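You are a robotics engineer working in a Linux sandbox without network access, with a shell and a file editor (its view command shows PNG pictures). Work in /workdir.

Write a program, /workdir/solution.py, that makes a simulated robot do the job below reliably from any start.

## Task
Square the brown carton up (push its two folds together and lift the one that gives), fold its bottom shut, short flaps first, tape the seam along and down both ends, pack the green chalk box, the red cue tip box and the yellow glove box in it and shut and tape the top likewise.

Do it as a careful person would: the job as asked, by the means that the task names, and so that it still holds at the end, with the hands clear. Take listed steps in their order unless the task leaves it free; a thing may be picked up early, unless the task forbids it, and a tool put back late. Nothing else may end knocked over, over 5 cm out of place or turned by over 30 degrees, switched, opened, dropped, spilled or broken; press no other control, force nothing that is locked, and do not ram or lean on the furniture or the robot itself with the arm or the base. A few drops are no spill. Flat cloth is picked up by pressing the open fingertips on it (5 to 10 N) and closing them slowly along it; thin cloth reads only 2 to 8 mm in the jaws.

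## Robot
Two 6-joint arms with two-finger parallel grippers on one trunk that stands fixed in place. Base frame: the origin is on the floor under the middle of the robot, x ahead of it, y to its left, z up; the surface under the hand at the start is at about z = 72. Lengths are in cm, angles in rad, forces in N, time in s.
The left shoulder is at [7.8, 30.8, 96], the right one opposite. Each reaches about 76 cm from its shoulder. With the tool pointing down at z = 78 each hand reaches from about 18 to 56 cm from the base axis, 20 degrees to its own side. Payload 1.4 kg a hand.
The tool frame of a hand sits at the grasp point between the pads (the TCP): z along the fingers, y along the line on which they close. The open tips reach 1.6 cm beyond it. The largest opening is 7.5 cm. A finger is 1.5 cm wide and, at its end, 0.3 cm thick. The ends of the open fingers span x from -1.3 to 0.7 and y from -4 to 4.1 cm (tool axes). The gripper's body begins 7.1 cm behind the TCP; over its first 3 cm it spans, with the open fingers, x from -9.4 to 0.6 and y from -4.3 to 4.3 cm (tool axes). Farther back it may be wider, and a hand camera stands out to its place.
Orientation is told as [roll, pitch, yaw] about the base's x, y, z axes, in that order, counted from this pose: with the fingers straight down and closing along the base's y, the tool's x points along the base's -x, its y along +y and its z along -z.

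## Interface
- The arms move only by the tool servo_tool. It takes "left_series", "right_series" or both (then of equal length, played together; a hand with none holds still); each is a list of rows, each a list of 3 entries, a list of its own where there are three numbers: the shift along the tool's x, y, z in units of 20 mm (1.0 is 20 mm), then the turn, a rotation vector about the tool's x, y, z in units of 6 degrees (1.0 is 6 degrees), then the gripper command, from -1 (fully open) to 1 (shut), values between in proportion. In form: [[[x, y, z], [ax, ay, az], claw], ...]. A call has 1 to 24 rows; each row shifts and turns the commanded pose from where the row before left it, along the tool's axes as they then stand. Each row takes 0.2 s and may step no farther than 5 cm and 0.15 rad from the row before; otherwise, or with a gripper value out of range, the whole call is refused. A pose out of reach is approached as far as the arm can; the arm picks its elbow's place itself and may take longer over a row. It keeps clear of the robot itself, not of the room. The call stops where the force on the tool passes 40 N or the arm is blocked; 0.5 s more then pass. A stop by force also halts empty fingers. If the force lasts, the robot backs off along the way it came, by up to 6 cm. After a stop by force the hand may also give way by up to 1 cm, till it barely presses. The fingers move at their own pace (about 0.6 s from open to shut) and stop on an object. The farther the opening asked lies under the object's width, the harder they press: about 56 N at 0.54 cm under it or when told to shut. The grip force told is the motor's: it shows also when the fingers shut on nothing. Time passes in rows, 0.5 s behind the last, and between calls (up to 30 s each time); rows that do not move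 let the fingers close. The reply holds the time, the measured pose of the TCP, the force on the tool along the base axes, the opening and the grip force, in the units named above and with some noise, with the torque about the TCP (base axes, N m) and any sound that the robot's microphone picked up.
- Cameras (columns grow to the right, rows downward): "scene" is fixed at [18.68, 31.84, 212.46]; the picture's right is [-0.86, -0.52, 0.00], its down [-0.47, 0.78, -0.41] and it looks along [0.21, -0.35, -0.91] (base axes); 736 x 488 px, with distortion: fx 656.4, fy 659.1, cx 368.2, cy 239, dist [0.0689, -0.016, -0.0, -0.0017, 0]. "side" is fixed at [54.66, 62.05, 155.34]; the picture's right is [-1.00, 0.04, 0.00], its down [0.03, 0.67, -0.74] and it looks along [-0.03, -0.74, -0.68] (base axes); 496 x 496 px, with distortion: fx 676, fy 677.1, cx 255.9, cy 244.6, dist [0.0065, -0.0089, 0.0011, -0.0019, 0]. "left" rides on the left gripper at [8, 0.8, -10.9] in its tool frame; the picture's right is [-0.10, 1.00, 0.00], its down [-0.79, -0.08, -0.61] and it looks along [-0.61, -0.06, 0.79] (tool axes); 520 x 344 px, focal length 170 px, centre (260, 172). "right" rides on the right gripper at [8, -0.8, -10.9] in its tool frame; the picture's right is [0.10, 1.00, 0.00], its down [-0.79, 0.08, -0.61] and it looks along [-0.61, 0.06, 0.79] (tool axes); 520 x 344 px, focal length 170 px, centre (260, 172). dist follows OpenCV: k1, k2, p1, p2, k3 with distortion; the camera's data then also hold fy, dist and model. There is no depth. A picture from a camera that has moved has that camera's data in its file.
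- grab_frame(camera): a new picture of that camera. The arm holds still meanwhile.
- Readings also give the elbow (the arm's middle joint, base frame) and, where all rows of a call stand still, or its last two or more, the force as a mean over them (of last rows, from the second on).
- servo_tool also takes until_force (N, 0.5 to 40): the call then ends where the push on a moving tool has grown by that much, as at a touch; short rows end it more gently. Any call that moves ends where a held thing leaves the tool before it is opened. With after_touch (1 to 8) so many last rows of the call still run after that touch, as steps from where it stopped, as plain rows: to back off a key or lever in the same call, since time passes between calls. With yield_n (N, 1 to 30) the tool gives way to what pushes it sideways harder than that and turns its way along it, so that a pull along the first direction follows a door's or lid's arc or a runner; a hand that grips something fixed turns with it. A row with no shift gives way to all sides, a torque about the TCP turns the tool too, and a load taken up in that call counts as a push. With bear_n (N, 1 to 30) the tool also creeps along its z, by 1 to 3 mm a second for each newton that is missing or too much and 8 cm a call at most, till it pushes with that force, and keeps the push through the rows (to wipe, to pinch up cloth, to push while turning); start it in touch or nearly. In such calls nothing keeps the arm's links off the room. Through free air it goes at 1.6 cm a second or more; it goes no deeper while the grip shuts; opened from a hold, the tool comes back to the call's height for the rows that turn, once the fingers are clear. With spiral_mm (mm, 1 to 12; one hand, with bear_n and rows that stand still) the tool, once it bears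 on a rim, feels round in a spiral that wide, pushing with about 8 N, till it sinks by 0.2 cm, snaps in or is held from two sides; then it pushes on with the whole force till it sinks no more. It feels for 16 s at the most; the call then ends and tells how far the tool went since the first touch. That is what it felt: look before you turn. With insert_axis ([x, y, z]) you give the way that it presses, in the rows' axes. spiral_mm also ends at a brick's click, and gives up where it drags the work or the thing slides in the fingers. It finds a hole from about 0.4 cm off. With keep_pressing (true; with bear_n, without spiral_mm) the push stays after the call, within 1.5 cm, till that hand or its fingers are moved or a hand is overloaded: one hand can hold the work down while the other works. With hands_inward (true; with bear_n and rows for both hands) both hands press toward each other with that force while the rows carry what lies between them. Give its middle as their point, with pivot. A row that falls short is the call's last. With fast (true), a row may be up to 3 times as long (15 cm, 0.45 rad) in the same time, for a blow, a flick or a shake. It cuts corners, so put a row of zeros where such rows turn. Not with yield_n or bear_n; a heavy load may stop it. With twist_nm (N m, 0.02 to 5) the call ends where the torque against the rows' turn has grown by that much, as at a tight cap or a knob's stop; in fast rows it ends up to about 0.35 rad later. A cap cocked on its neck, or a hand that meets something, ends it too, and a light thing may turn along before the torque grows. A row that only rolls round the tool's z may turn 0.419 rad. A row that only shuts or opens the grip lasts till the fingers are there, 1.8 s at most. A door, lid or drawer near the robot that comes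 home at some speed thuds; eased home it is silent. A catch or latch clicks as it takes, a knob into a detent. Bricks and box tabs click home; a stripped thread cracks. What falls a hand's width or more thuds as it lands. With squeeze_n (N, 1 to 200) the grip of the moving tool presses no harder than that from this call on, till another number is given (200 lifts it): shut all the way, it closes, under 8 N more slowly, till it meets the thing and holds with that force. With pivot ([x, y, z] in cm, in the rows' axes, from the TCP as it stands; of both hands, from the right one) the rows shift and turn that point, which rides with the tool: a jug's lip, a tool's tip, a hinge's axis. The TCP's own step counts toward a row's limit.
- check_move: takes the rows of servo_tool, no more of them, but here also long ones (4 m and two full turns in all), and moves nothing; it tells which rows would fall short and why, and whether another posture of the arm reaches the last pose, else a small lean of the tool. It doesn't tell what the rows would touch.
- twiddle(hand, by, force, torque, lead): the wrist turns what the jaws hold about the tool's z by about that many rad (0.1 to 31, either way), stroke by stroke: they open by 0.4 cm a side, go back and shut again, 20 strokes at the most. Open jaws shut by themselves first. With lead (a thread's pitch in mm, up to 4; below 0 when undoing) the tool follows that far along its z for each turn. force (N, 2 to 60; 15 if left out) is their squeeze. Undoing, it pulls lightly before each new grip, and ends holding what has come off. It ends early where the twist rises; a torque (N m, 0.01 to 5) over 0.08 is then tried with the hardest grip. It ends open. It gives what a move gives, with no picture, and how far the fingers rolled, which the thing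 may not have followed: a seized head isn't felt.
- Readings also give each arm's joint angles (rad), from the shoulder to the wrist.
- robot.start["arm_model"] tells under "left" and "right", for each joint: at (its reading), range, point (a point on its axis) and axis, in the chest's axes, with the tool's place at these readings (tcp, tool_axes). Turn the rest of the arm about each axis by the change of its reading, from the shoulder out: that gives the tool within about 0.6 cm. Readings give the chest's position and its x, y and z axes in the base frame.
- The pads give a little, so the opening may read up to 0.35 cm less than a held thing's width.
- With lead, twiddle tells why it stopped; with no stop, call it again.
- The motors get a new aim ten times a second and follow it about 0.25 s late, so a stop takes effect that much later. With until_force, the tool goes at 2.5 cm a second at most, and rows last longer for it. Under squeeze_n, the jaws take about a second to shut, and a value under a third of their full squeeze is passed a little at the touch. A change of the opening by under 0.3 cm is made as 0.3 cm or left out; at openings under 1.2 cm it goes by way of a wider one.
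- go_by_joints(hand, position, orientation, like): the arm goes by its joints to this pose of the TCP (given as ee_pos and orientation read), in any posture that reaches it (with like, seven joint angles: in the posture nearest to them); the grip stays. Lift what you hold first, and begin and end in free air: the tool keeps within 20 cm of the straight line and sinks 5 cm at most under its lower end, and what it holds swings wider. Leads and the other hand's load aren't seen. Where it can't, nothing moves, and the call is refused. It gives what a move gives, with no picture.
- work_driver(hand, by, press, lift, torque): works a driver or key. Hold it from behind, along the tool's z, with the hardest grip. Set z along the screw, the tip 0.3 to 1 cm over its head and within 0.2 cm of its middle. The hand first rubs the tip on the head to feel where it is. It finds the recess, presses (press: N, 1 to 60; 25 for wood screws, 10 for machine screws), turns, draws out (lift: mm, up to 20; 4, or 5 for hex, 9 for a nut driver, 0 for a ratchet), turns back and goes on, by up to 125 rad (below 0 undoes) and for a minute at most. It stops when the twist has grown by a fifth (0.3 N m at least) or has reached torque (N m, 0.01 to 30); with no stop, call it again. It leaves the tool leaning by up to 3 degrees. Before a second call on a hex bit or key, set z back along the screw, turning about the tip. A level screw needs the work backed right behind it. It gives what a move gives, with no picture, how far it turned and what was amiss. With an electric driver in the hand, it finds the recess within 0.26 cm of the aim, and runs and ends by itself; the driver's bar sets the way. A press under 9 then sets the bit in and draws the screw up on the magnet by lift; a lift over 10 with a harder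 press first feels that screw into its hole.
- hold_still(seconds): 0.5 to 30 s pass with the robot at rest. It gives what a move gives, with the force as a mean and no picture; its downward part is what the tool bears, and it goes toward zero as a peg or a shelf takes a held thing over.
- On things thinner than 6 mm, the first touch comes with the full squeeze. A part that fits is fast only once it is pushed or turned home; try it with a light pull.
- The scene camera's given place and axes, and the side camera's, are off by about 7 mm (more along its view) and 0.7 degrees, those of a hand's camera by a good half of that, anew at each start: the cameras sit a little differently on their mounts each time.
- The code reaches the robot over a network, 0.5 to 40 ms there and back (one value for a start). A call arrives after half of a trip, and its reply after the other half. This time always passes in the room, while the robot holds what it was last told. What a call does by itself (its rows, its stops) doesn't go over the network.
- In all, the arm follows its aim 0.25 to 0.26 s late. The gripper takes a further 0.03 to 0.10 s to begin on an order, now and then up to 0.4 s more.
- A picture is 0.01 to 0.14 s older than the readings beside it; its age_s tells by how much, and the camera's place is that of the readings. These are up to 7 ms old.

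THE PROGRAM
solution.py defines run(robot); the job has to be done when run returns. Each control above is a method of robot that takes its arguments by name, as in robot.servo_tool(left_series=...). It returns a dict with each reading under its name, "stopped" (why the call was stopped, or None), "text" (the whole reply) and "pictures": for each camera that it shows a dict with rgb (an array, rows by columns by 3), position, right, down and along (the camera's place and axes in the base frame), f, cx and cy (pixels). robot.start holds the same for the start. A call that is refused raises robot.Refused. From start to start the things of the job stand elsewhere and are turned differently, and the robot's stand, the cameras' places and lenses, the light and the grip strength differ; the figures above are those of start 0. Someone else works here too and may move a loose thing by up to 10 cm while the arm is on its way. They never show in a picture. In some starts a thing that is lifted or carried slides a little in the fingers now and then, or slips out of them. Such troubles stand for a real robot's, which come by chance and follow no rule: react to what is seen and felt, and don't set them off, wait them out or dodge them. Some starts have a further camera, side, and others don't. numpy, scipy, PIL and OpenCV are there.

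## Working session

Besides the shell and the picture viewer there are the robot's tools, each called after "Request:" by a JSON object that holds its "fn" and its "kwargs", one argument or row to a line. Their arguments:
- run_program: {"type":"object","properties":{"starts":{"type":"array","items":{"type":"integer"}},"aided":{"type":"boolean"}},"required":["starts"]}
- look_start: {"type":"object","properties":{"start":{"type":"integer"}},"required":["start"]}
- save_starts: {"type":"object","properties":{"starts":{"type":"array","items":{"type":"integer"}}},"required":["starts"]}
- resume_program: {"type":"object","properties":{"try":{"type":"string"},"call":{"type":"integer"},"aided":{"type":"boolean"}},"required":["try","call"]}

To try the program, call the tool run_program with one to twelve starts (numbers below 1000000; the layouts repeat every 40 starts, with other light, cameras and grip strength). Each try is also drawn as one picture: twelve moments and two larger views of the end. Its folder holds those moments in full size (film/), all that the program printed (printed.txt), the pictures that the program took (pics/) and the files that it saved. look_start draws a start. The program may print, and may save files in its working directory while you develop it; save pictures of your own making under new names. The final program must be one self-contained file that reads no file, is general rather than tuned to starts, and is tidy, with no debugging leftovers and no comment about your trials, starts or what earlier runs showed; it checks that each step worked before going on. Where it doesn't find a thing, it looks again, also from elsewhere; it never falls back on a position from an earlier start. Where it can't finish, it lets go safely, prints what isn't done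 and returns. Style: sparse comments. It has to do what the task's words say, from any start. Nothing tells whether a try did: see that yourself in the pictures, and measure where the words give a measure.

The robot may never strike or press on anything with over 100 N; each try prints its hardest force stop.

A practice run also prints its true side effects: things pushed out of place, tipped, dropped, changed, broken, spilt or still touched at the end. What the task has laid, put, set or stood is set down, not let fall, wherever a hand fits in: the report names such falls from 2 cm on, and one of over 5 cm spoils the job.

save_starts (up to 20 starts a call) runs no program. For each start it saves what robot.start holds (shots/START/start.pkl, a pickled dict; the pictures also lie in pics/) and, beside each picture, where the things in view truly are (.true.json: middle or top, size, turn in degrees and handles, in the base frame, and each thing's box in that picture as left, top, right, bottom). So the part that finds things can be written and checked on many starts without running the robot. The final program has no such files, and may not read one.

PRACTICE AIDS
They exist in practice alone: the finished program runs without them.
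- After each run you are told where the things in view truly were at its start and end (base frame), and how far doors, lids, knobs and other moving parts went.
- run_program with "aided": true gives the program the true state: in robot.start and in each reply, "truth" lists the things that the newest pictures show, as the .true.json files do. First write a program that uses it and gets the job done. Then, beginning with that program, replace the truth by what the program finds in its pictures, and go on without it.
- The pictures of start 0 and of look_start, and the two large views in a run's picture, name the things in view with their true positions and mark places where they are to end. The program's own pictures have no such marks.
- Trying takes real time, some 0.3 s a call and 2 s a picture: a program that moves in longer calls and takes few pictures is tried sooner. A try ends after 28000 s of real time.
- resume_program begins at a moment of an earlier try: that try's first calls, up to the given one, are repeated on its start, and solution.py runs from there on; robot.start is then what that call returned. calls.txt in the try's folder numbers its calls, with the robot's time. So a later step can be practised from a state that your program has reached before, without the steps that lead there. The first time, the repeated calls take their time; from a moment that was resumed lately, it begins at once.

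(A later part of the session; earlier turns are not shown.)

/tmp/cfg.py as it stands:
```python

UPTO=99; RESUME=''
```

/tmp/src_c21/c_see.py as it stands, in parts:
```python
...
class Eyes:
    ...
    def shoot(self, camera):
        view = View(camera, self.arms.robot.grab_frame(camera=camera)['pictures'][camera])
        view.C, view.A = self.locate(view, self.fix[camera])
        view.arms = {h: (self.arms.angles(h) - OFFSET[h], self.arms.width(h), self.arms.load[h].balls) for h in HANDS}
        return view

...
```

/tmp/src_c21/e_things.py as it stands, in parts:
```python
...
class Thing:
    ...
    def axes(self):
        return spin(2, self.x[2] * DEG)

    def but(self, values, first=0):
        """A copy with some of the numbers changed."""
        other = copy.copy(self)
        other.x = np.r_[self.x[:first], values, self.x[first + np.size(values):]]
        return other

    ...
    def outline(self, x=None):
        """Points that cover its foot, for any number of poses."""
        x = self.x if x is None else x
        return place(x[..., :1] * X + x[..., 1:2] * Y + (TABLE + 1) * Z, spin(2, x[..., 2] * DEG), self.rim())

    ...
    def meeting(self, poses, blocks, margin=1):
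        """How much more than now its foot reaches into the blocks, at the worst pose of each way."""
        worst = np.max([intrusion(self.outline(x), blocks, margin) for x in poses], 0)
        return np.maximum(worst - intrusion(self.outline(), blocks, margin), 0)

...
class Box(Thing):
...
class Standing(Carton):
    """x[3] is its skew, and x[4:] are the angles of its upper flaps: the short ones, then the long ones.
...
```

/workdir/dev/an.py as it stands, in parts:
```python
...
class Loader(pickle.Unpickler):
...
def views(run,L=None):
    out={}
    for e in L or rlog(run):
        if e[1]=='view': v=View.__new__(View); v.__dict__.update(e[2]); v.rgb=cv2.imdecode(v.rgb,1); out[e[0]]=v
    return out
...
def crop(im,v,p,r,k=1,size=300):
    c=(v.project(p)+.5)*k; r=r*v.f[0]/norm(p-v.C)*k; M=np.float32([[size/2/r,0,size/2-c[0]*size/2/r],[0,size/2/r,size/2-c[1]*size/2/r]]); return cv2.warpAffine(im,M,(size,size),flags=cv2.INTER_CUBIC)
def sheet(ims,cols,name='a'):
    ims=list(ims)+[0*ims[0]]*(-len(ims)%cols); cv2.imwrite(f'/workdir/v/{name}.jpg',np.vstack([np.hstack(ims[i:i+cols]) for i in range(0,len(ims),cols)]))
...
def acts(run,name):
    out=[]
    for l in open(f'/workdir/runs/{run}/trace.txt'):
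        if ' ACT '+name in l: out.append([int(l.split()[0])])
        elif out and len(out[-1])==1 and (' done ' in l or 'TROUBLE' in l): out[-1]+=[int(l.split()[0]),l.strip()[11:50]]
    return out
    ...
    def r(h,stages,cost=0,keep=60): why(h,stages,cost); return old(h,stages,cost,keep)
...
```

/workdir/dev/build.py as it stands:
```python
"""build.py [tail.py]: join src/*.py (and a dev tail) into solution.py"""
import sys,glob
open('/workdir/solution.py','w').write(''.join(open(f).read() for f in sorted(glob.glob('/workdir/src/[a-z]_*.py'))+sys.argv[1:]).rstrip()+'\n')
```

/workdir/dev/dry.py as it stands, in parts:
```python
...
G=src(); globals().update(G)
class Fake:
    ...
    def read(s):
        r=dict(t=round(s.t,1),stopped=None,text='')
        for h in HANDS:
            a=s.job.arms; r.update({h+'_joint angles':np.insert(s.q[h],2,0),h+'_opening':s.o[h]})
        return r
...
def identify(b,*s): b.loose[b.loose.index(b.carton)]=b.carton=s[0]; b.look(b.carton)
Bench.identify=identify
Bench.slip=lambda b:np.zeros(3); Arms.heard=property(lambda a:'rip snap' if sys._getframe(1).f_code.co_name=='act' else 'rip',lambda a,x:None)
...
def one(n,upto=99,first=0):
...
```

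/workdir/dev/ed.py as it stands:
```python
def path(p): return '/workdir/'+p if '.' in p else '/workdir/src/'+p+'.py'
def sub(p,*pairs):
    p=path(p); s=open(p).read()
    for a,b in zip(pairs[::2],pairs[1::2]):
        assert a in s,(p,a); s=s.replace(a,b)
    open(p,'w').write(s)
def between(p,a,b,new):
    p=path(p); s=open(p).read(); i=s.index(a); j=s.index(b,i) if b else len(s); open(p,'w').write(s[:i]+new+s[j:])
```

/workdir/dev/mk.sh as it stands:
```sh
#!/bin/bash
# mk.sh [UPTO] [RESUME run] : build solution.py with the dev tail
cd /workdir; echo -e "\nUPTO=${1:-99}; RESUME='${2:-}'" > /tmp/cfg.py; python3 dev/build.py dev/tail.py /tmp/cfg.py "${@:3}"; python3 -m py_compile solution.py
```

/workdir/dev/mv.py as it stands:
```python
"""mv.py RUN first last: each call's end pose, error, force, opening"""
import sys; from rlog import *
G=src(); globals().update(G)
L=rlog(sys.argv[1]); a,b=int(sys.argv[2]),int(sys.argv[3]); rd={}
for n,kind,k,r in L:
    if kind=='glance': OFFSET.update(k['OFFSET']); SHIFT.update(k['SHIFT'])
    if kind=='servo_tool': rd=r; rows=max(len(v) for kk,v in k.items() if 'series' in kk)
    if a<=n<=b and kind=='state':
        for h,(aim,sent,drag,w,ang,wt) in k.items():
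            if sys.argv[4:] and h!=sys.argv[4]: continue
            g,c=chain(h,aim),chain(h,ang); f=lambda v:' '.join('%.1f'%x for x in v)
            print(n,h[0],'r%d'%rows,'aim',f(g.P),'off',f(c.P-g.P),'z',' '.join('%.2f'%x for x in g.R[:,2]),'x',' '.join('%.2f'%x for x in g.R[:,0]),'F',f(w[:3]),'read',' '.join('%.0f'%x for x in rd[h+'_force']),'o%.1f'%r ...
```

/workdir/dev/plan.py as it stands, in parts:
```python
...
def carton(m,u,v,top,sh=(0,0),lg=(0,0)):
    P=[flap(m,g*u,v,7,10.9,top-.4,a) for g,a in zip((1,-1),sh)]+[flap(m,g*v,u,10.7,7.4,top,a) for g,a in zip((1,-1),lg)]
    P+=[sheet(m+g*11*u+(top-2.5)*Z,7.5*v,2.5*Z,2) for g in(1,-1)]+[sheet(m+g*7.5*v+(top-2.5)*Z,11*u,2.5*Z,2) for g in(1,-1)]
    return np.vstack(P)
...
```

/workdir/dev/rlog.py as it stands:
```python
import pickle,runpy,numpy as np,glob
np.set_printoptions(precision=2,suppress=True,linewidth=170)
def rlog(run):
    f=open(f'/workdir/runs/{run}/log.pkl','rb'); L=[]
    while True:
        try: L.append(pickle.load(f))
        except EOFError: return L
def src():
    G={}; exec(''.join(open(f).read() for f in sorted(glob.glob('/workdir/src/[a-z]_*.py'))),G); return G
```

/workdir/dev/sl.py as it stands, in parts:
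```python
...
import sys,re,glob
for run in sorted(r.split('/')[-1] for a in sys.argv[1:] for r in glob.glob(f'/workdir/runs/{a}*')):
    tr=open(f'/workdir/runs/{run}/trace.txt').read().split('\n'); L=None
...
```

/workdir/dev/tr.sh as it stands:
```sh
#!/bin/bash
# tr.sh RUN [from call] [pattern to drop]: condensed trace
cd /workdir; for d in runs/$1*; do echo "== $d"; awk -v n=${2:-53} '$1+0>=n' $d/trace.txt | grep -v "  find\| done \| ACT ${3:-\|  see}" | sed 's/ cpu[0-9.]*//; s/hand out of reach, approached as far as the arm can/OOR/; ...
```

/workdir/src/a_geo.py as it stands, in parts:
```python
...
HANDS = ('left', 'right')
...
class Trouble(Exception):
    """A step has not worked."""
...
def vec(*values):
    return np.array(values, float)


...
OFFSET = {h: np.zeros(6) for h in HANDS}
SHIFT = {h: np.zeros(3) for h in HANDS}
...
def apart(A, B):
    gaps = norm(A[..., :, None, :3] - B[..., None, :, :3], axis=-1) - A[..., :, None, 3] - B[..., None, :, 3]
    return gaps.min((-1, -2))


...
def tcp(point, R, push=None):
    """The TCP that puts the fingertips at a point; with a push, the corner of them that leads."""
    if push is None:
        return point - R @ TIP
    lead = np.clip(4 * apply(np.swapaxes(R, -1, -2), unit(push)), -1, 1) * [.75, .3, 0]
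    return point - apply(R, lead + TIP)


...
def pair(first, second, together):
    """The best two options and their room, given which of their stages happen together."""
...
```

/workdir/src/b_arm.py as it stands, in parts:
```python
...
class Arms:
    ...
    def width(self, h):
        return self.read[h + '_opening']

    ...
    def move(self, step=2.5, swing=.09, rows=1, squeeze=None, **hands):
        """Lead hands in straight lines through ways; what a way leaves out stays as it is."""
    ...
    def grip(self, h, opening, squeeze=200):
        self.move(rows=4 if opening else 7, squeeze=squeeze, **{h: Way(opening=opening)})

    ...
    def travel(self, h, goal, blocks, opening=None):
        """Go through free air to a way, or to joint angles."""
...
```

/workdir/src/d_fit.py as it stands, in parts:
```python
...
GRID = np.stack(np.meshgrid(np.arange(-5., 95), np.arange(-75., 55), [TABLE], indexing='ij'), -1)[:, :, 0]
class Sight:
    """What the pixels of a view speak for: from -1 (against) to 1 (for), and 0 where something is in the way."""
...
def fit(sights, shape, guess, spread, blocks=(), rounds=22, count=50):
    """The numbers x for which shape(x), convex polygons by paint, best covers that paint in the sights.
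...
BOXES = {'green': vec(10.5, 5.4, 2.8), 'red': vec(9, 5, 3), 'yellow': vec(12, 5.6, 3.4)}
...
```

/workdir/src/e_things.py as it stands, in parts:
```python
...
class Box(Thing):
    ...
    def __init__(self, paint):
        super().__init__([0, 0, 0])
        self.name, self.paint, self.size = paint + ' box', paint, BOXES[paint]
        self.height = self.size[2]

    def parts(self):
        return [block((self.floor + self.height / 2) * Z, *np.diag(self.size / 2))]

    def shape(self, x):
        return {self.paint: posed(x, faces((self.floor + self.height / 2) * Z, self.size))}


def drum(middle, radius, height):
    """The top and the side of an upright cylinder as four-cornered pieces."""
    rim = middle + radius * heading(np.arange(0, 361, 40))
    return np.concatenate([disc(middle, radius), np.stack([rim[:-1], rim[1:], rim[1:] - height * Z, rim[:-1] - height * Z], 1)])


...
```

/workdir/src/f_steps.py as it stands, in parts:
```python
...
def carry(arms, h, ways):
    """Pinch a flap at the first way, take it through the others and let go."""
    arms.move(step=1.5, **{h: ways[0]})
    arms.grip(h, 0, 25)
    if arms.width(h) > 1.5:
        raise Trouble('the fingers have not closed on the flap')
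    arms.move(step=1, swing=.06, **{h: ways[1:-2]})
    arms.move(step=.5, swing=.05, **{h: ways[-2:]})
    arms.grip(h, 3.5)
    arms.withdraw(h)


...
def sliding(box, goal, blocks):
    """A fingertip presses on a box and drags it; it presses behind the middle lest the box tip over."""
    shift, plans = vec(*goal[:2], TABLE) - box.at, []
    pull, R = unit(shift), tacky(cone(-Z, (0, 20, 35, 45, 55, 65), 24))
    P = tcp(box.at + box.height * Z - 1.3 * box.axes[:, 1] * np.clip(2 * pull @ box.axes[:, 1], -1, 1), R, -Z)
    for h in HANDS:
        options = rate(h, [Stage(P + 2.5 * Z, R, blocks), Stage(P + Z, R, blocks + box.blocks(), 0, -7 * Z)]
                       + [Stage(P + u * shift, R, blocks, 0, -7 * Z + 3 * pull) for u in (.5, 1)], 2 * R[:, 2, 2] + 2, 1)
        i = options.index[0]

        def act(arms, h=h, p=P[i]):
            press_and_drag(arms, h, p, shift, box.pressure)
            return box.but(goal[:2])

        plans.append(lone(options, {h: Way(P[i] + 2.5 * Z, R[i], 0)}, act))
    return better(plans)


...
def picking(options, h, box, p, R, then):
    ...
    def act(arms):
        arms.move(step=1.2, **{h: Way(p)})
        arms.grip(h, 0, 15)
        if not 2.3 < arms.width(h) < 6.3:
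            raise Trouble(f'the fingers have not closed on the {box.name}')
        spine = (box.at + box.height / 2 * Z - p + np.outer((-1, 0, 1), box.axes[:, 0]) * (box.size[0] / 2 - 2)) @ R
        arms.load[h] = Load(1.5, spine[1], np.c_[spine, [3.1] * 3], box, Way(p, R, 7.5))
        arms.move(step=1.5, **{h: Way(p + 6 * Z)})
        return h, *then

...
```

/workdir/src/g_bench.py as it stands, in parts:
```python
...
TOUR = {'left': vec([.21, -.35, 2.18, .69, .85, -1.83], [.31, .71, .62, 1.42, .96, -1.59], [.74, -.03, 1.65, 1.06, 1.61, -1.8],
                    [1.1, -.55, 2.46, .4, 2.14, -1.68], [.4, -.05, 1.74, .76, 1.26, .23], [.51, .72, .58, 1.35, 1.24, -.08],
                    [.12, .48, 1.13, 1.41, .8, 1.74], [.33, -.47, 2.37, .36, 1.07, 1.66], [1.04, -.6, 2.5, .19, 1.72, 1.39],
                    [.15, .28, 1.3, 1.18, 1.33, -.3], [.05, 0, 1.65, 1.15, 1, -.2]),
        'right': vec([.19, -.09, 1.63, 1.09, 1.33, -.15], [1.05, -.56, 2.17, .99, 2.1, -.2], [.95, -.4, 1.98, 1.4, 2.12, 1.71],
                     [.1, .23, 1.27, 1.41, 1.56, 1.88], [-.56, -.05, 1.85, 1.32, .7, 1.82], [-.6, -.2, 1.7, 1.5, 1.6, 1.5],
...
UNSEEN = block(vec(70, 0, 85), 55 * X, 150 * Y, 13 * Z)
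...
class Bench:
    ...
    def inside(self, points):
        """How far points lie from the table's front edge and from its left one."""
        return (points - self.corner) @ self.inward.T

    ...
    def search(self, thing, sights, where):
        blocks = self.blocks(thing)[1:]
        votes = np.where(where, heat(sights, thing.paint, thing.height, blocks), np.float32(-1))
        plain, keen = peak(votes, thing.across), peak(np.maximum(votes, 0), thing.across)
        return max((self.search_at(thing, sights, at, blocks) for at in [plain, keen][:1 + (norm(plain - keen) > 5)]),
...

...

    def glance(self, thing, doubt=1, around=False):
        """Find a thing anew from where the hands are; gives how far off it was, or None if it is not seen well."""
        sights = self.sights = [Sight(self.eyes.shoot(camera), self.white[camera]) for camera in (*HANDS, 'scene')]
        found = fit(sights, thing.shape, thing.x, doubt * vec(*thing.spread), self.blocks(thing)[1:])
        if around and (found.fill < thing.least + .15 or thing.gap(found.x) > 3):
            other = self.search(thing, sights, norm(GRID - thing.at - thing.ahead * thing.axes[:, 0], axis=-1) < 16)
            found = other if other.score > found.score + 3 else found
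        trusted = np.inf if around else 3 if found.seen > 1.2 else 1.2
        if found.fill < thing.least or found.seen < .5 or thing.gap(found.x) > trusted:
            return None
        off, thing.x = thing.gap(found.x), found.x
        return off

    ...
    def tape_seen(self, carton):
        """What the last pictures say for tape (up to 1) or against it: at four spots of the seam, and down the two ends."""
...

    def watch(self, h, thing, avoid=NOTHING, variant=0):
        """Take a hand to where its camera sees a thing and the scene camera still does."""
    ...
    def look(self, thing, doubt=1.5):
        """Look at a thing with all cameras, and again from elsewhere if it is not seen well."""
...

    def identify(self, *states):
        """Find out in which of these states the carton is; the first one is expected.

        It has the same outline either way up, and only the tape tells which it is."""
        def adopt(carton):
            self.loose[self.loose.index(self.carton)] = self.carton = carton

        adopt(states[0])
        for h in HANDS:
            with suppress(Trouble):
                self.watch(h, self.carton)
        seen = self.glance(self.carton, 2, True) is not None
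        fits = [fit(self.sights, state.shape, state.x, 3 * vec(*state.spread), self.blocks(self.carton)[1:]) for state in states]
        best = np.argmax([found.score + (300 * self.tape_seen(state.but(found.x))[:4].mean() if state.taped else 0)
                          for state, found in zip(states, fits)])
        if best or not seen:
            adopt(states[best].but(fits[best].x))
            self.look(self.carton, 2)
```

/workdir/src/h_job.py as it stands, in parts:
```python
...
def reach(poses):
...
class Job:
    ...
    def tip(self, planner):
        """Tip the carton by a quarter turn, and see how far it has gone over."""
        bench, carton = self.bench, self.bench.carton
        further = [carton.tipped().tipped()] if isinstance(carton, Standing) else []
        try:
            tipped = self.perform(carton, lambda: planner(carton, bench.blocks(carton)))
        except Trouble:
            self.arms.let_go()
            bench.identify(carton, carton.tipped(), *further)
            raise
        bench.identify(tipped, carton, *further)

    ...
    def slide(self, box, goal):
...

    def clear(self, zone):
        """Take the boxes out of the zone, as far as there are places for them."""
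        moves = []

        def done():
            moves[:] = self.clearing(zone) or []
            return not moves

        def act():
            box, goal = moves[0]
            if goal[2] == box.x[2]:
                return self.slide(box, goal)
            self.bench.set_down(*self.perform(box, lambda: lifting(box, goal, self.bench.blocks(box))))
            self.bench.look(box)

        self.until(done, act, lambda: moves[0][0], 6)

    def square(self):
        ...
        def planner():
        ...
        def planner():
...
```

```bash
cd /workdir; cat > /tmp/e.py <<'E'
from ed import *
sub('e_things','''        self.name, self.paint, self.size = paint + ' box', paint, BOXES[paint]
        self.height = self.size[2]
''','''        self.name, self.paint, self.size = paint + ' box', paint, BOXES[paint]

    @property
    def height(self):
        return self.size[2]

    @property
    def on_edge(self):
        return self.size[2] > self.size[1]

    def tipped(self):
        other = self.but([])
        other.size = self.size[[0, 2, 1]]
        return other
''')
E
dev/py /tmp/e.py; cat > /tmp/t.py <<'E'
from an import *
out=[]
for run in ['110_start121','110_start123','110_start125','110_start128']:
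    L=rlog(run); V=views(run,L)
    for e in L:
        if e[1]=='glance' and e[2]['cls']=='Box' and len(e[2]['args'])>1:
            g=e[2]; OFFSET.update(g['OFFSET']); SHIFT.update(g['SHIFT']); b=Box(g['d']['paint']); b.x=g['d']['x']
            S=[Sight(V[k],g['white'][V[k].camera]) for k in range(e[0]-2,e[0]+1)]
            f=[fit(S,o.shape,o.x,1.5*vec(*o.spread),g['blocks'][1:]) for o in (b,b.tipped())]
            k=[k for k in g['T'] if k.startswith(b.paint) and k.endswith('box')][0]
            out.append((int(g['T'][k]['tilt']),round(f[1].score/f[0].score,2)))
print(sorted(out))
E
dev/py /tmp/t.py; sed -n '/^def distance/,/^def room/p;/^def rate/,$p' src/a_geo.py
```

```text
[(0, np.float64(0.42)), (0, np.float64(0.53)), (0, np.float64(0.53)), (0, np.float64(0.53)), (0, np.float64(0.55)), (0, np.float64(0.57)), (0, np.float64(0.59)), (0, np.float64(0.62)), (0, np.float64(0.64)), (0, np.float64(0.64)), (0, np.float64(0.64)), (0, np.float64(0.68)), (0, np.float64(0.68)), (0, np.float64(0.71)), (0, np.float64(0.72)), (0, np.float64(0.72)), (0, np.float64(0.73)), (0, np.float64(0.75)), (0, np.float64(0.75)), (0, np.float64(0.75)), (0, np.float64(0.76)), (0, np.float64(0.76)), (0, np.float64(0.76)), (0, np.float64(0.77)), (0, np.float64(0.78)), (0, np.float64(0.78)), (0, np.float64(0.78)), (0, np.float64(0.79)), (0, np.float64(0.79)), (0, np.float64(0.79)), (0, np.float64(0.79)), (0, np.float64(0.79)), (0, np.float64(0.8)), (0, np.float64(0.8)), (0, np.float64(0.81)), (0, np.float64(0.81)), (0, np.float64(0.82)), (0, np.float64(0.83)), (0, np.float64(0.83)), (0, np.float64(0.84)), (0, np.float64(0.88)), (0, np.float64(0.93)), (0, np.float64(0.94)), (0, np.float64(0.95)), (0, np.float64(1.01)), (90, np.float64(1.17)), (90, np.float64(1.17)), (90, np.float64(1.21)), (90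, np.float64(1.23)), (90, np.float64(1.24)), (90, np.float64(1.3)), (90, np.float64(1.37)), (90, np.float64(1.39)), (90, np.float64(1.4)), (90, np.float64(1.52)), (90, np.float64(1.53)), (90, np.float64(1.58)), (90, np.float64(1.76))]
def distance(points, blocks):
    """From each point to the nearest block; below zero inside one."""
    flat = points.reshape(-1, 3).T.astype(np.float32)
    best = np.full(flat.shape[1], 99, np.float32)
    for b in np.asarray(blocks, np.float32):
        half = norm(b[1:], axis=1, keepdims=True)
        d = abs(b[1:] / half @ (flat - b[0][:, None])) - half
        best = np.minimum(best, np.sqrt((np.maximum(d, 0) ** 2).sum(0)) + np.minimum(d.max(0), 0))
    return best.reshape(points.shape[:-1])


def intrusion(points, blocks, margin=1):
    """How much a set of points reaches into the blocks and a margin round them."""
    return np.maximum(margin - distance(points, blocks), 0).sum(-1)


# ---------------------------------------------------------------- the arms' model

SIDE = {'left': -1, 'right': 1}
BASE = {h: vec(6, -30 * SIDE[h], 96) for h in HANDS}
LOW = vec(-1.6, -1.536, .035, -1.536, .035, -2.059)
HIGH = vec(1.64, 2.059, 3.054, 1.536, 3.107, 2.059)
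# Set by the calibration: true less read joint angles, and how far each arm's base lies from its place.
OFFSET = {h: np.zeros(6) for h in HANDS}
SHIFT = {h: np.zeros(3) for h in HANDS}
STIFFNESS = vec(80, 80, 80, 10, 10, 10)
UPPER, FORE, WRIST, TOOL = 26.4, vec(24.5, 0, 6), 7.4, vec(4.4, 0, 16.63)
AHEAD = spin(1, np.pi / 2)
TIP = vec(-.1, 0, 1.6)
PLATE = block(vec(-5.3, 0, 82.6), 20 * X, 42 * Y, 2.3 * Z)
UNDER_PLATE = grown(PLATE - np.outer((1, 0, 0, 0), 8 * Z), 1)
MAST = block(vec(-5.3, 0, 135), 2 * X, 2 * Y, 50 * Z)
TRUNK = [PLATE, MAST] + [block(BASE[h] - 5.6 * Z, 3.3 * X, 3.3 * Y, 10 * Z) for h in HANDS]
TOP = block(vec(0, 0, TABLE - 50), 300 * X, 300 * Y, 50 * Z)

# Balls (x, y, z, radius) round the robot's parts.
HAND_BALLS = vec([0, 0, 0, 1.2], [-1.5, 0, -3.5, 2.5], [-2, 2, -8, 2.6], [-2, -2, -8, 2.6], [-7, 2, -8, 2.6],
                 [-7, -2, -8, 2.6], [-4.4, 0, -12.5, 3.2], [8, 0, -10.9, 2.6], [4, 0, -10, 2.6])
JAW_BALLS = vec([-.4, 0, .3, 1], [-.3, 1.6, -5.6, 1], [-8.4, 1.4, -6, 1.2])
FORE_BALLS = vec([0, 0, 0, 5.5], [3.5, 0, 3.5, 4.6], [10, 0, 5.5, 4.6], [15, 0, 6.5, 4], [19.5, 0, 7, 4],
                 [24.5, 0, 6, 5.5])
WRIST_BALLS = vec([3.7, 0, 4.4, 3.9], [7.7, 0, 6.8, 3.7], [7, 0, -.3, 3.4])
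UPPER_BALLS = vec([0, 0, -8, 4], [0, 0, -15, 4])
GUARD_FINGER = vec([-.4, 0, .3, 0], [-.3, .5, -2.7, 0], [-.3, 1.6, -5.6, 0], [-4.8, 1.6, -5.5, 0], [-8.4, 1.4, -6, 0])
GUARD_BODY = vec([-7.9, 3.1, -7.8, 0], [-.7, 2.9, -7.2, 0], [-3.6, 3, -8.1, 0], [8.9, .9, -12.3, 0], [3, .7, -12.6, 0],
                 [-4.4, 0, -16.63, 2.2])
BODY_BALLS = vec(*([x, y, -8.6, 1.6] for x in (-7.9, -4.4, -.9) for y in (-2.8, 0, 2.8)), [-4.4, 0, -12.5, 3.3],
                 [8, .6, -11.2, 1.8], [8, -.6, -11.2, 1.8], [5.3, 0, -11.2, 1], [2.6, 0, -11.2, 1])
FINGER_BALLS = vec([.3, .15, 1.3, .3], [-.7, .15, 1.3, .3], [.2, .3, -.4, .4], [0, .45, -2.2, .55], [0, .55, -4, .65],
                   [0, .65, -5.8, .75], [-1.9, .3, 0, .4], [-3.2, .4, -1.4, .5], [-4.5, .45, -2.7, .55],
                   [-6.5, .55, -3.6, .65], [-8.7, .6, -4.6, .7], [-8.7, .65, -6.3, .75])
NOTHING = np.zeros((0, 4))

Chain = namedtuple('Chain', 'P R turret upper fore wrist shoulder elbow bend cuff')


def chain(h, Q):
    g, q = SIDE[h], np.moveaxis(Q, -1, 0)
    turret, pitch = spin(2, g * q[0]), q[1] + q[2] - np.pi / 2
    upper, fore, wrist = (turret @ spin(1, a) for a in (q[1], pitch, pitch + q[3]))
    shoulder = BASE[h] + SHIFT[h] + 2 * turret[..., 0]
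    elbow = shoulder + UPPER * upper[..., 2]
    bend = elbow + fore @ FORE
    cuff = bend + WRIST * wrist[..., 0]
    R = wrist @ spin(2, -g * (q[4] - np.pi / 2)) @ spin(0, g * q[5]) @ AHEAD
    return Chain(cuff + R @ TOOL, R, turret, upper, fore, wrist, shoulder, elbow, bend, cuff)


def slack(h, Q):
    return np.minimum(Q - OFFSET[h] - LOW, HIGH - Q + OFFSET[h]).min(-1)


def limited(h, Q, margin=0):
    return np.clip(Q, LOW + OFFSET[h] + margin, HIGH + OFFSET[h] - margin)


def joints(h, P, R):
    """Inverse kinematics: the joint angles, and the margin (rad) to their limits and to full stretch."""
    g, fore = SIDE[h], norm(FORE)
    W = P - R @ TOOL - BASE[h] - SHIFT[h]
    swing = np.arctan2(W[..., 1], W[..., 0])
    N = spin(2, -swing) @ R @ AHEAD.T
    yaw, roll = np.arcsin(np.clip(N[..., 1, 0], -1, 1)), np.arctan2(-N[..., 1, 2], N[..., 1, 1])
    pitch = (np.arctan2(-N[..., 2, 0], N[..., 0, 0]) + 2) % (2 * np.pi) - 2
    r, z = np.hypot(W[..., 0], W[..., 1]) - 2 - WRIST * np.cos(pitch), W[..., 2] + WRIST * np.sin(pitch)
    span = np.hypot(r, z)
    knee = np.arccos(np.clip((span ** 2 - UPPER ** 2 - fore ** 2) / (2 * UPPER * fore), -1, 1))
    lift = np.arctan2(r, z) - np.arctan2(fore * np.sin(knee), UPPER + fore * np.cos(knee))
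    knee = knee + np.arctan2(FORE[2], FORE[0])
    Q = np.stack([g * swing, lift, knee, pitch - lift - knee + np.pi / 2, np.pi / 2 - g * yaw, g * roll], -1)
    return Q, np.minimum(slack(h, Q), (UPPER + fore - span) / 8)


def spring(h, c, force, moment=0):
    """How far the soft joints must be led ahead for the tool to exert a force and a moment about the TCP."""
    y = c.turret[..., 1]
    axes = np.stack([SIDE[h] * c.turret[..., 2], y, y, y, -SIDE[h] * c.wrist[..., 2], SIDE[h] * c.R[..., 2]], -2)
    arms = c.P[..., None, :] - np.stack([BASE[h] + 0 * c.P, c.shoulder, c.elbow, c.bend, c.cuff, c.cuff], -2)
    torques = np.cross(arms / 100, force[..., None, :]) + (moment + 0 * force)[..., None, :]
    return (axes * torques).sum(-1) / STIFFNESS


def lag(c, drags, weight):
    """How far friction lets the joints trail in the directions that they last moved in; it grows with what they bear."""
    moments = (c.P - 11 * c.R[..., 2] + .7 * c.bend)[..., None, :] + np.stack([c.elbow - 2.7 * c.shoulder, -1.7 * c.elbow], -2)
    friction = vec(.4, .38, .31, 1.08, 1, .87) + weight * vec(0, .04, 0, .06, 0, 0) + 0 * drags
    friction[..., 1:3] += abs(apply(moments, c.turret[..., 0])) * [.0138, .0163]
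    return (friction * drags - vec(0, .17, .14, 0, 0, 0)) * DEG


def balls(P, R, local):
    centres = place(P, R, local[:, :3])
    return np.concatenate([centres, np.broadcast_to(local[:, 3:], centres.shape[:-1] + (1,))], -1)


def links(c):
    return np.concatenate([balls(c.elbow, c.fore, FORE_BALLS), balls(c.bend, c.wrist, WRIST_BALLS),
                           balls(c.elbow, c.upper, UPPER_BALLS)], -2)


def hull(c, opening=0, held=NOTHING):
    jaw = JAW_BALLS + [0, opening / 2, 0, 0]
    return np.concatenate([balls(c.P, c.R, np.vstack([HAND_BALLS, jaw, jaw * [1, -1, 1, 1], held])), links(c)], -2)


def skin(c, opening, held=NOTHING):
    finger = FINGER_BALLS + [0, opening / 2, 0, 0]
    return balls(c.P, c.R, np.vstack([finger, finger * [1, -1, 1, 1], BODY_BALLS, held]))


def room(B, blocks):
def rate(h, stages, cost=0, keep=60):
    """Rank candidate hand poses (the first axis of each stage) by cost and by the least room they leave."""
    n = max(len(s.P) if s.P.ndim > 1 else 1 for s in stages)
    found = [joints(h, np.broadcast_to(s.P, (n, 3)), np.broadcast_to(s.R, (n, 3, 3))) for s in stages]
    index, cost = np.arange(n), cost + sum((np.exp(((stages[0].R * R).sum((-1, -2)) - 3) / .06) for R in SHUNNED[h]), np.zeros(n))
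    spare = np.minimum(3, 10 * np.min([margin for _, margin in found], 0))

    def prune(most):
        order = np.argsort(cost[index] - worth(spare))[:most]
        order = order[spare[order] > min(0, spare[order].max() - .5)]
        return index[order], spare[order]

    led = []
    index, spare = prune(n)
    for s, (Q, _) in zip(stages, found):
        led.append(Q.copy())
        if s.force.any():
            led[-1][index] += spring(h, chain(h, Q[index]), s.force)
            spare = np.minimum(spare, np.minimum(10 * slack(h, led[-1][index]), guard(h, led[-1][index], s.opening)) + .5)
        spare = np.minimum(spare, guard(h, Q[index], s.opening))
    for s, (Q, _) in zip(stages, found):
        index, spare = prune(1500)
        c = chain(h, Q[index])
        spare = np.minimum(spare, np.minimum(room(links(c), s.blocks), 3 * room(skin(c, s.opening, s.held), s.blocks)))
    index, spare = prune(keep)
    return Options(index, spare, cost[index], [hull(chain(h, Q[index]), s.opening, s.held) for s, Q in zip(stages, led)])


def pair(first, second, together):
    """The best two options and their room, given which of their stages happen together."""
    gap = np.min([apart(first.hulls[i][:, None], second.hulls[j][None]) for i, j in together], 0)
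    a, b = first.room[:, None], second.room[None]
    spare = np.minimum(gap - 1, np.minimum(a, b))
    value = worth(spare) + .1 * (a + b) + .03 * np.minimum(gap, 8) - first.cost[:, None] - second.cost
    i, j = np.unravel_index(value.argmax(), value.shape)
    return first.index[i], second.index[j], spare[i, j]
```

```bash
cd /workdir; cat > /tmp/e.py <<'E'
from ed import *
sub('g_bench','''            found = other if other.score > found.score + 3 else found
''','''            found = other if other.score > found.score + 3 else found
        if around and isinstance(thing, Box):
            other = fit(sights, thing.tipped().shape, found.x, 1.5 * vec(*thing.spread), self.blocks(thing)[1:])
            if other.score > 1.08 * found.score > 0:
                thing.size, found = thing.tipped().size, other
''',
'''    def identify(self, *states):''','''    def identify(self, *states, lost=False):''',
'''        adopt(states[0])
        for h in HANDS:
            with suppress(Trouble):
                self.watch(h, self.carton)
''','''        if lost:
            for h in HANDS:
                self.arms.travel(h, TOUR[h][-1], self.blocks() + [UNSEEN])
            sights = [Sight(self.eyes.shoot(camera), self.white[camera]) for camera in (*HANDS, 'scene')]
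            self.carton.floor, where = 1, norm(GRID - self.carton.at, axis=-1) < 30
            fits = [max((self.search(state.but(state.x[2] + turned, 2), sights, where) for turned in (0, 60, -60)),
                        key=lambda found: found.score) for state in states]
            self.carton.floor = 0
            states = [state.but(found.x) for found, state in sorted(zip(fits, states), key=lambda pair: -pair[0].score)]
        adopt(states[0])
        for h in HANDS:
            with suppress(Trouble):
                self.watch(h, self.carton)
''')
sub('h_job','bench.identify(carton, carton.tipped(), *further)','bench.identify(carton, carton.tipped(), *further, lost=True)',
'''            bench.look(box)
            if planner().room < .3:''','''            bench.look(box)
            if box.on_edge:
                return self.topple(box)
            if planner().room < .3:''',
'''    def clear(self, zone):''','''    def topple(self, box):
        """Lay a box that has rolled onto its edge flat again."""
        blocks = self.bench.blocks(box)
        goals = [box.x + way * box.axes[:, 1] for way in (5, -5)]
        self.slide(box, min(goals, key=lambda x: box.meeting([x], blocks[1:]) + reach(x) / 20
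                            + 5 * (self.bench.inside(box.outline(x)).min() < 2) - min(sliding(box, x, blocks).room, 0)))

    def clear(self, zone):''')
sub('f_steps','''    arms.move(step=.5, swing=.05, **{h: ways[-2:]})
    arms.grip(h, 3.5)''','''    with suppress(Trouble):
        arms.move(step=.5, swing=.05, **{h: ways[-2:]})
    arms.grip(h, 3.5)''',
'''it presses behind the middle lest the box tip over."""''','''behind its middle, unless the box is on edge and is to tip over."""''',
'''    P = tcp(box.at + box.height * Z - 1.3 * box.axes[:, 1] * np.clip(2 * pull @ box.axes[:, 1], -1, 1), R, -Z)
''','''    R, ahead = R[R[:, 2, 1] > -.65], (.5 if box.on_edge else -1.3) * np.clip(2 * pull @ box.axes[:, 1], -1, 1)
    P, cost = tcp(box.at + box.height * Z + ahead * box.axes[:, 1], R, -Z), 2 * R[:, 2, 2] + 2 + (R[:, 2, 2] > -.6)
''','''for u in (.5, 1)], 2 * R[:, 2, 2] + 2, 1)''','''for u in (.5, 1)], cost, 1)''',
'''        if not 2.3 < arms.width(h) < 6.3:''','''        if abs(arms.width(h) - box.size[1] + .2) > 1:''')
E
dev/py /tmp/e.py; grep -n "carry(" src/*.py; sed -n '/^def room(B/,/^def rate/p' src/a_geo.py; cat > /tmp/t.py <<'E'
import tracemalloc
from dry import *
tracemalloc.start(); P={}
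def wrap_(name):
    f=G[name]
    def g(*a,**k):
        base=tracemalloc.get_traced_memory()[0]; tracemalloc.reset_peak(); r=f(*a,**k); p=tracemalloc.get_traced_memory()[1]
        key=name+'<'+sys._getframe(1).f_code.co_name; P[key]=max(P.get(key,(0,0)),(int(p/1e6),int(base/1e6))); return r
    G[name]=g
for n in ('rate','pair','intrusion','apart'): wrap_(n)
one(11); print(sorted(P.items(),key=lambda kv:-kv[1][0])[:12])
E
dev/py /tmp/t.py
```

```text
src/f_steps.py:169:def carry(arms, h, ways):
src/f_steps.py:215:            carry(arms, h, ways)
src/f_steps.py:247:                carry(arms, h, ways)
def room(B, blocks):
    return (distance(B[..., :3], blocks) - B[..., 3]).min(-1)


def apart(A, B):
    gaps = norm(A[..., :, None, :3] - B[..., None, :, :3], axis=-1) - A[..., :, None, 3] - B[..., None, :, 3]
    return gaps.min((-1, -2))


def guard(h, Q, opening):
    """The room left before the robot, going by its readings, refuses to come nearer to its own trunk."""
    c, half = chain(h, Q - OFFSET[h]), np.vstack([GUARD_FINGER + [0, opening / 2, 0, 0], GUARD_BODY])
    hand = balls(c.P - SHIFT[h], c.R, np.vstack([half, half[:-1] * [1, -1, 1, 1]]))
    return np.minimum(room(hand, TRUNK), distance(c.bend - SHIFT[h], [PLATE, MAST]) - 3.3) - 3.6


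def tcp(point, R, push=None):
    """The TCP that puts the fingertips at a point; with a push, the corner of them that leads."""
    if push is None:
        return point - R @ TIP
    lead = np.clip(4 * apply(np.swapaxes(R, -1, -2), unit(push)), -1, 1) * [.75, .3, 0]
    return point - apply(R, lead + TIP)


TIP_EDGES = np.array([[x, y * (.3 + .15 * up), 1.6 - up] for up in np.arange(0, 4, .15) for x in (.6, -.9 - up) for y in (1, -1)])


def jut(R, face, along, span):
    """How far shut fingers stand out from their tips toward a sheet that ends so far beyond these."""
    points = (TIP_EDGES - TIP) @ np.swapaxes(R, -1, -2)
    return np.where(points @ along < span, -points @ face, 0).max(-1)


def nose(R, push, below):
    """Where shut fingertips meet the edge of a low thing: from the TCP, over their lowest corner, and how vague that is."""
    points = TIP_EDGES @ np.swapaxes(R, -1, -2)
    height = points[..., 2] - points[..., 2].min(-1, keepdims=True)
    weight = np.exp(points @ push / .025) * (height < below)
    weight /= weight.sum(-1, keepdims=True)
    mean = (weight * height).sum(-1)
    return (weight[..., None] * points).sum(-2), mean, np.sqrt((weight * (height - mean[..., None]) ** 2).sum(-1))


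Stage = namedtuple('Stage', 'P R blocks opening force held', defaults=(0, 0 * Z, NOTHING))
Options = namedtuple('Options', 'index room cost hulls')
# Orientations in which a hand has failed; the next plan prefers others.
SHUNNED = {h: [] for h in HANDS}


def worth(spare):
    return np.minimum(spare, 2.5) + 30 * np.minimum(spare - .3, 0)


def rate(h, stages, cost=0, keep=60):
11 ok t983 pics168 cpu52  
[('apart<pair', (443, 10)), ('pair<on_axle', (443, 10)), ('pair<dragging', (168, 12)), ('pair<overfolding', (167, 11)), ('pair<folding_long', (163, 7)), ('pair<squaring', (111, 12)), ('pair<folding_shorts', (83, 7)), ('apart<clear', (76, 7)), ('apart<watch', (54, 4)), ('rate<hauling', (39, 10)), ('intrusion<squaring_place', (27, 11)), ('intrusion<standing_up', (20, 15))]
```

```bash
cd /workdir; cat > /tmp/e.py <<'E'
from ed import *
sub('a_geo','''    gap = np.min([apart(first.hulls[i][:, None], second.hulls[j][None]) for i, j in together], 0)''',
'''    gap = np.min([[apart(one, second.hulls[j]) for one in first.hulls[i]] for i, j in together], 0)''')
s=open('src/g_bench.py').read(); s=s[:s.index('    def identify(self')]
s+='''    def adopt(self, carton):
        self.loose[self.loose.index(self.carton)] = self.carton = carton

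    def seek(self, *states):
        """The carton as it would lie in each of these states, the likeliest first; the hands keep high above it."""
        for h in HANDS:
            self.arms.travel(h, TOUR[h][-1], self.blocks() + [UNSEEN])
        sights, where, fits = self.behold(), norm(GRID - self.carton.at, axis=-1) < 30, []
        for state in states:
            self.adopt(state)
            fits.append(self.search(state, sights, where))
        return [states[i].but(fits[i].x) for i in np.argsort([-found.score for found in fits])]

    def identify(self, *states):
        """Find out in which of these states the carton is; the first one is expected.

        It has the same outline either way up, and only the tape tells which it is."""
        self.adopt(states[0])
        for h in HANDS:
            with suppress(Trouble):
                self.watch(h, self.carton)
        seen = self.glance(self.carton, 2, True) is not None
        fits = [fit(self.sights, state.shape, state.x, 3 * vec(*state.spread), self.blocks(self.carton)[1:]) for state in states]
        best = np.argmax([found.score + (300 * self.tape_seen(state.but(found.x))[:4].mean() if state.taped else 0)
                          for state, found in zip(states, fits)])
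        if best or not seen:
            self.adopt(states[best].but(fits[best].x))
            self.look(self.carton, 2)
'''
open('src/g_bench.py','w').write(s)
sub('g_bench','''    def glance(self, thing, doubt=1, around=False):''','''    def behold(self):
        self.sights = [Sight(self.eyes.shoot(camera), self.white[camera]) for camera in (*HANDS, 'scene')]
        return self.sights

    def glance(self, thing, doubt=1, around=False):''',
'''        sights = self.sights = [Sight(self.eyes.shoot(camera), self.white[camera]) for camera in (*HANDS, 'scene')]
        found = fit''','''        sights = self.behold()
        found = fit''')
sub('h_job','''            bench.identify(carton, carton.tipped(), *further, lost=True)
''','''            turns = (0, 60, -60) if isinstance(carton, Lying) else (0,)
            bench.identify(*bench.seek(carton, *(carton.tipped().but(carton.x[2] + a, 2) for a in turns), *further))
''')
E
dev/py /tmp/e.py; cat >> dev/dry.py <<'E'
E
sed -i 's/^Bench.identify=identify/Bench.identify=identify; Bench.seek=lambda b,*s:s/' dev/dry.py; (dev/all.sh 99 1 5 10 21 > /tmp/dry_a.txt 2>&1 &) ; for r in runs/110_start12[02-9]; do echo "$r: $(grep -c 'ACT taping' $r/trace.txt) passes; $(grep -o "rip\|snap" $r/trace.txt | tr '\n' ' ' | sed 's/rip rip\( rip\)*/rip+/g')"; grep TROUBLE $r/trace.txt | cut -c1-150; done; sed -n '1,30p' dev/tpic.py | cut -c1-200
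```

```text
runs/110_start120: 2 passes; rip+ snap rip+ snap 
runs/110_start122: 2 passes; rip+ snap rip+ snap 
 223   445  TROUBLE a flap does not go down @ bend:1393 < act:1511 < act:2673 < perform:2142 < perform:2675 < step:2151 < act:2444
runs/110_start123: 2 passes; rip+ snap rip+ snap 
runs/110_start124: 2 passes; rip+ snap rip+ snap 
runs/110_start125: 2 passes; rip+ snap rip+ snap 
runs/110_start126: 2 passes; rip+ snap rip+ snap 
runs/110_start127: 2 passes; rip+ snap rip+ snap 
  97   196  TROUBLE the folds do not give @ act:1241 < act:2673 < perform:2142 < perform:2675 < step:2151 < act:2385
 387   767  TROUBLE stopped in row 16 (left hand): the arm was blocked (hand on something outside); the commanded pose is now the measured one @ play:
runs/110_start128: 2 passes; rip+ snap rip+ snap 
runs/110_start129: 2 passes; rip+ snap rip+ snap 
"""tpic.py run:call ... : the pictures of the carton at the first glance after a call"""
from an import *
ims=[]
for arg in sys.argv[1:]:
    run,n=arg.split(':'); n=int(n); L=rlog(run); V=views(run,L)
    m,g=[(e[0],e[2]) for e in L if e[1]=='glance' and e[0]>n+8 and e[2]['cls']=='Standing'][0]
    c=Standing(g['d']['x'],g['d'].get('upright',False)); p=c.at+c.top*Z
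    for k in sorted(k for k in V if k<=m)[-3:]:
        v=V[k]; im=crop(v.rgb[...,::-1],v,p,15,1,400); cv2.putText(im,arg[4:]+' '+v.camera,(4,14),0,.5,(0,255,0),1); ims.append(im)
sheet(ims,3)
```

```bash
cd /workdir; cat > dev/tps.py <<'E'
"""tps.py run-prefix…: pictures after every taping"""
from an import *
import glob
ims=[]
for run in sorted(r.split('/')[-1] for a in sys.argv[1:] for r in glob.glob(f'/workdir/runs/{a}*')):
    A=acts(run,'taping'); L=rlog(run) if A else 0
    for a in A:
        V=views(run,L); G_=[(e[0],e[2]) for e in L if e[1]=='glance' and e[0]>a[1] and e[2]['cls']=='Standing']
        if not G_: continue
        m,g=G_[0]; c=Standing(g['d']['x'],g['d'].get('upright',False)); p=c.at+(c.top-2)*Z
        for k in sorted(k for k in V if k<=m)[-3:]:
            v=V[k]; im=crop(v.rgb[...,::-1],v,p,15,1,210); cv2.putText(im,run[9:]+('T' if c.upright else 'B'),(4,14),0,.5,(0,255,0),1); ims.append(im)
sheet(ims,9)
E
dev/py dev/tps.py 110_start120 110_start12[2-9]
```

```text
(no output)
```

View /workdir/v/a.jpg

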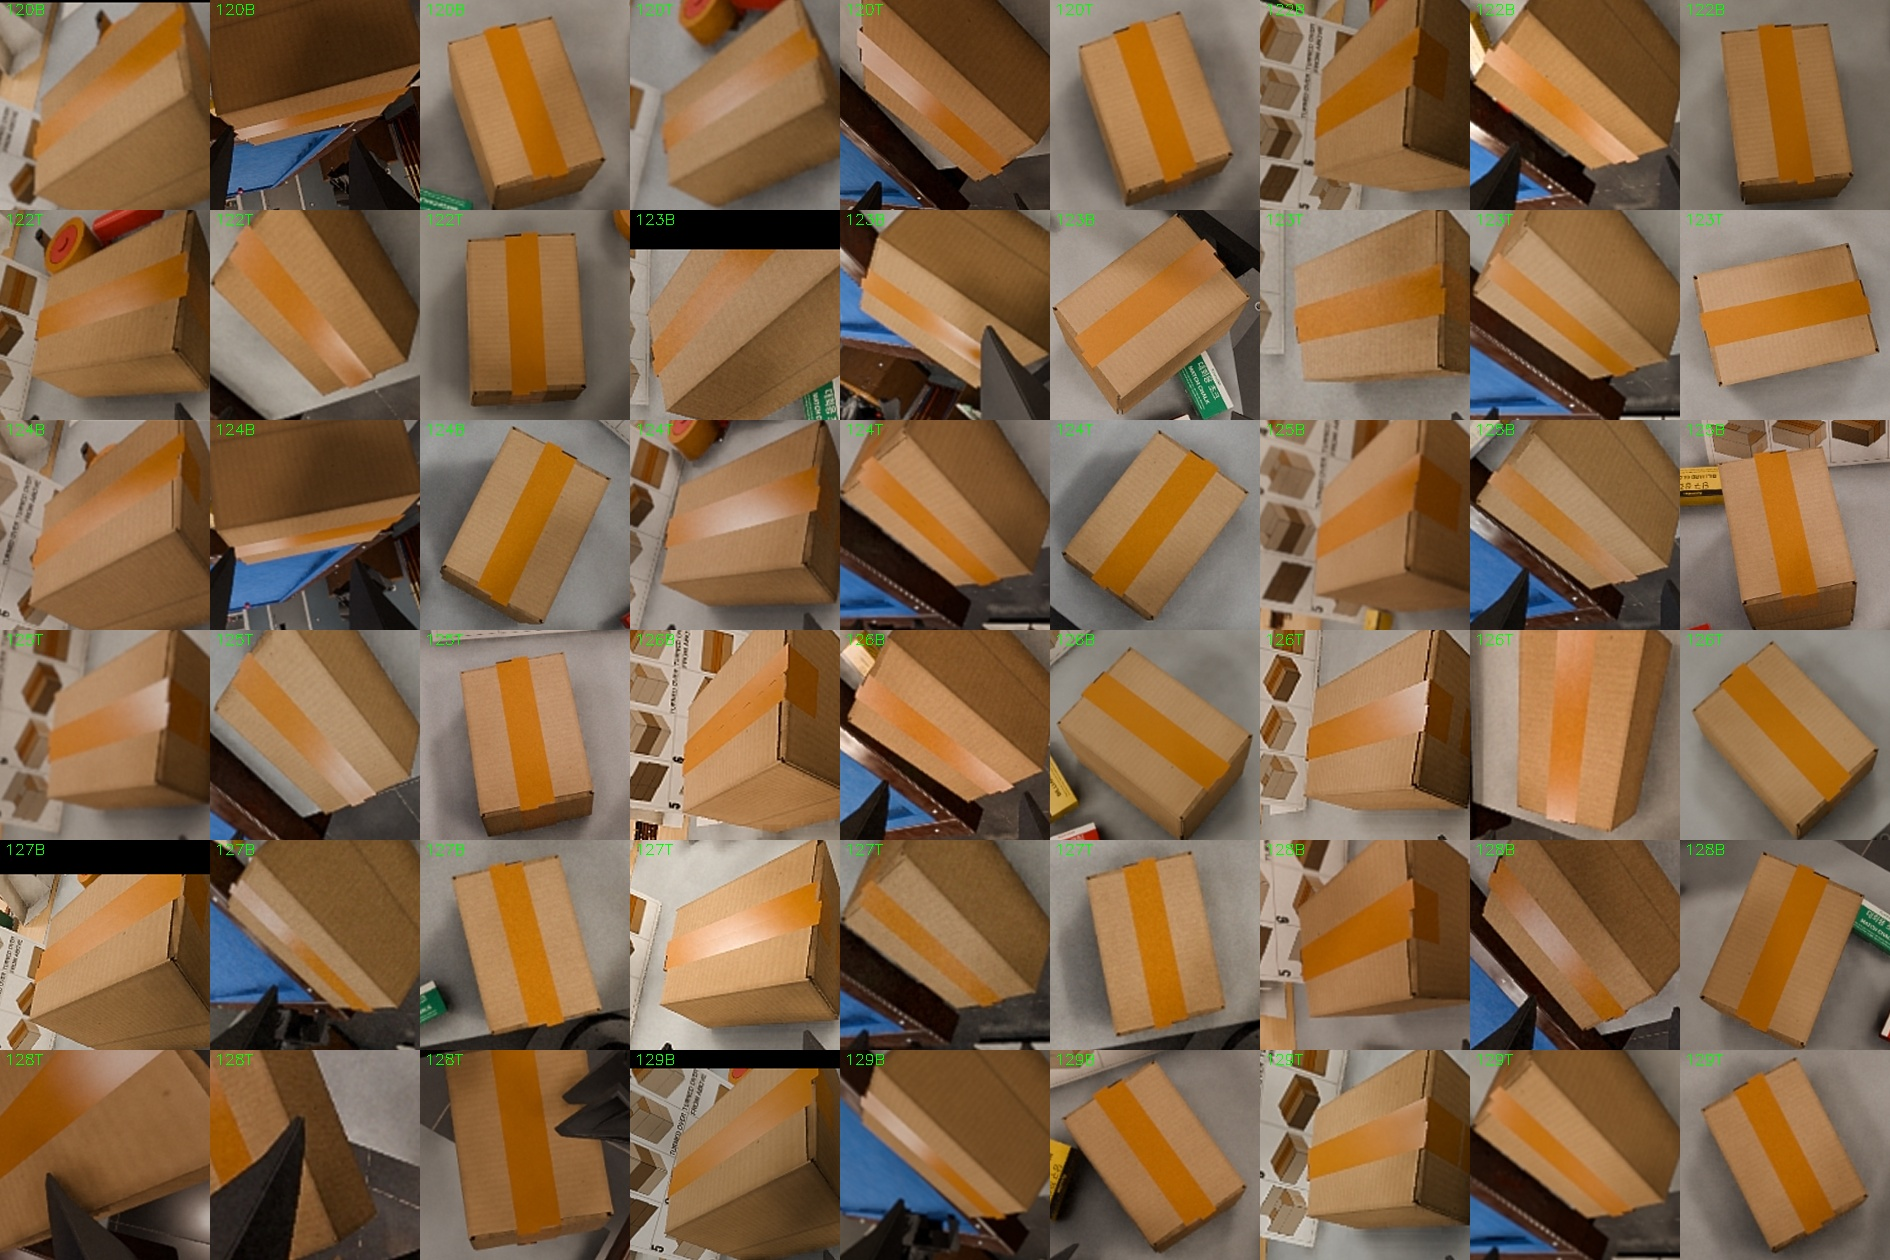

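```bash
cd /workdir; sleep 60; cat /tmp/dry_a.txt; ls runs/110_start121/ck04* | tr '\n' ' '; ls runs/110_start130/ck* | tr '\n' ' '; dev/mk.sh 9 110; dev/tr.sh 110_start127 380 | head -8 | cut -c1-200; dev/py dev/mv.py 110_start127 385 388 | cut -c1-160
```

```text
runs/110_start121/ck0417.pkl runs/110_start121/ck0438.pkl runs/110_start121/ck0476.pkl runs/110_start121/ck0495.pkl runs/110_start130/ck0000.pkl runs/110_start130/ck0054.pkl runs/110_start130/ck0079.pkl runs/110_start130/ck0096.pkl runs/110_start130/ck0128.pkl runs/110_start130/ck0145.pkl == runs/110_start127
 385 758 plan lowering left room1.3
 387 767 ! [('stopped', 'stopped in row 16 (left hand): the arm was blocked (hand on something outside)')]
 387 767 TROUBLE stopped in row 16 (left hand): the arm was blocked (hand on something outside)
 409 801 plan picking right room0.7
 417 815 plan lowering right room1.5
 429 836 plan lowering right room0.6
 435 855 STEP 7 packing the red box
386 l r23 aim 42.8 -10.6 94.5 off -0.1 -0.3 -0.0 z 0.50 -0.15 -0.85 x -0.67 0.55 -0.49 F 0.0 0.0 0.0 read -9 12 -5 o5.4
387 l r16 aim 42.0 -8.9 83.6 off 0.0 0.0 0.0 z 0.44 -0.17 -0.88 x -0.69 0.57 -0.45 F 0.0 0.0 0.0 read -1 -0 3 o5.4
```

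```bash
cd /workdir; cat > /tmp/x.py <<'E'
_carry=carry; _n=[0]
def carry(arms,h,ways):
    _n[0]+=1
    if _n[0]>1: return _carry(arms,h,ways)
    arms.move(step=1.5, **{h: ways[0]}); arms.grip(h, 0, 25); arms.move(step=1, swing=.06, **{h: ways[1:-2]}); arms.move(step=.5, swing=.05, **{h: ways[-2]})
    raise Trouble('forced')
E
dev/mk.sh 3 110 /tmp/x.py; cat /tmp/dry_a.txt
```

```text
(no output)
```

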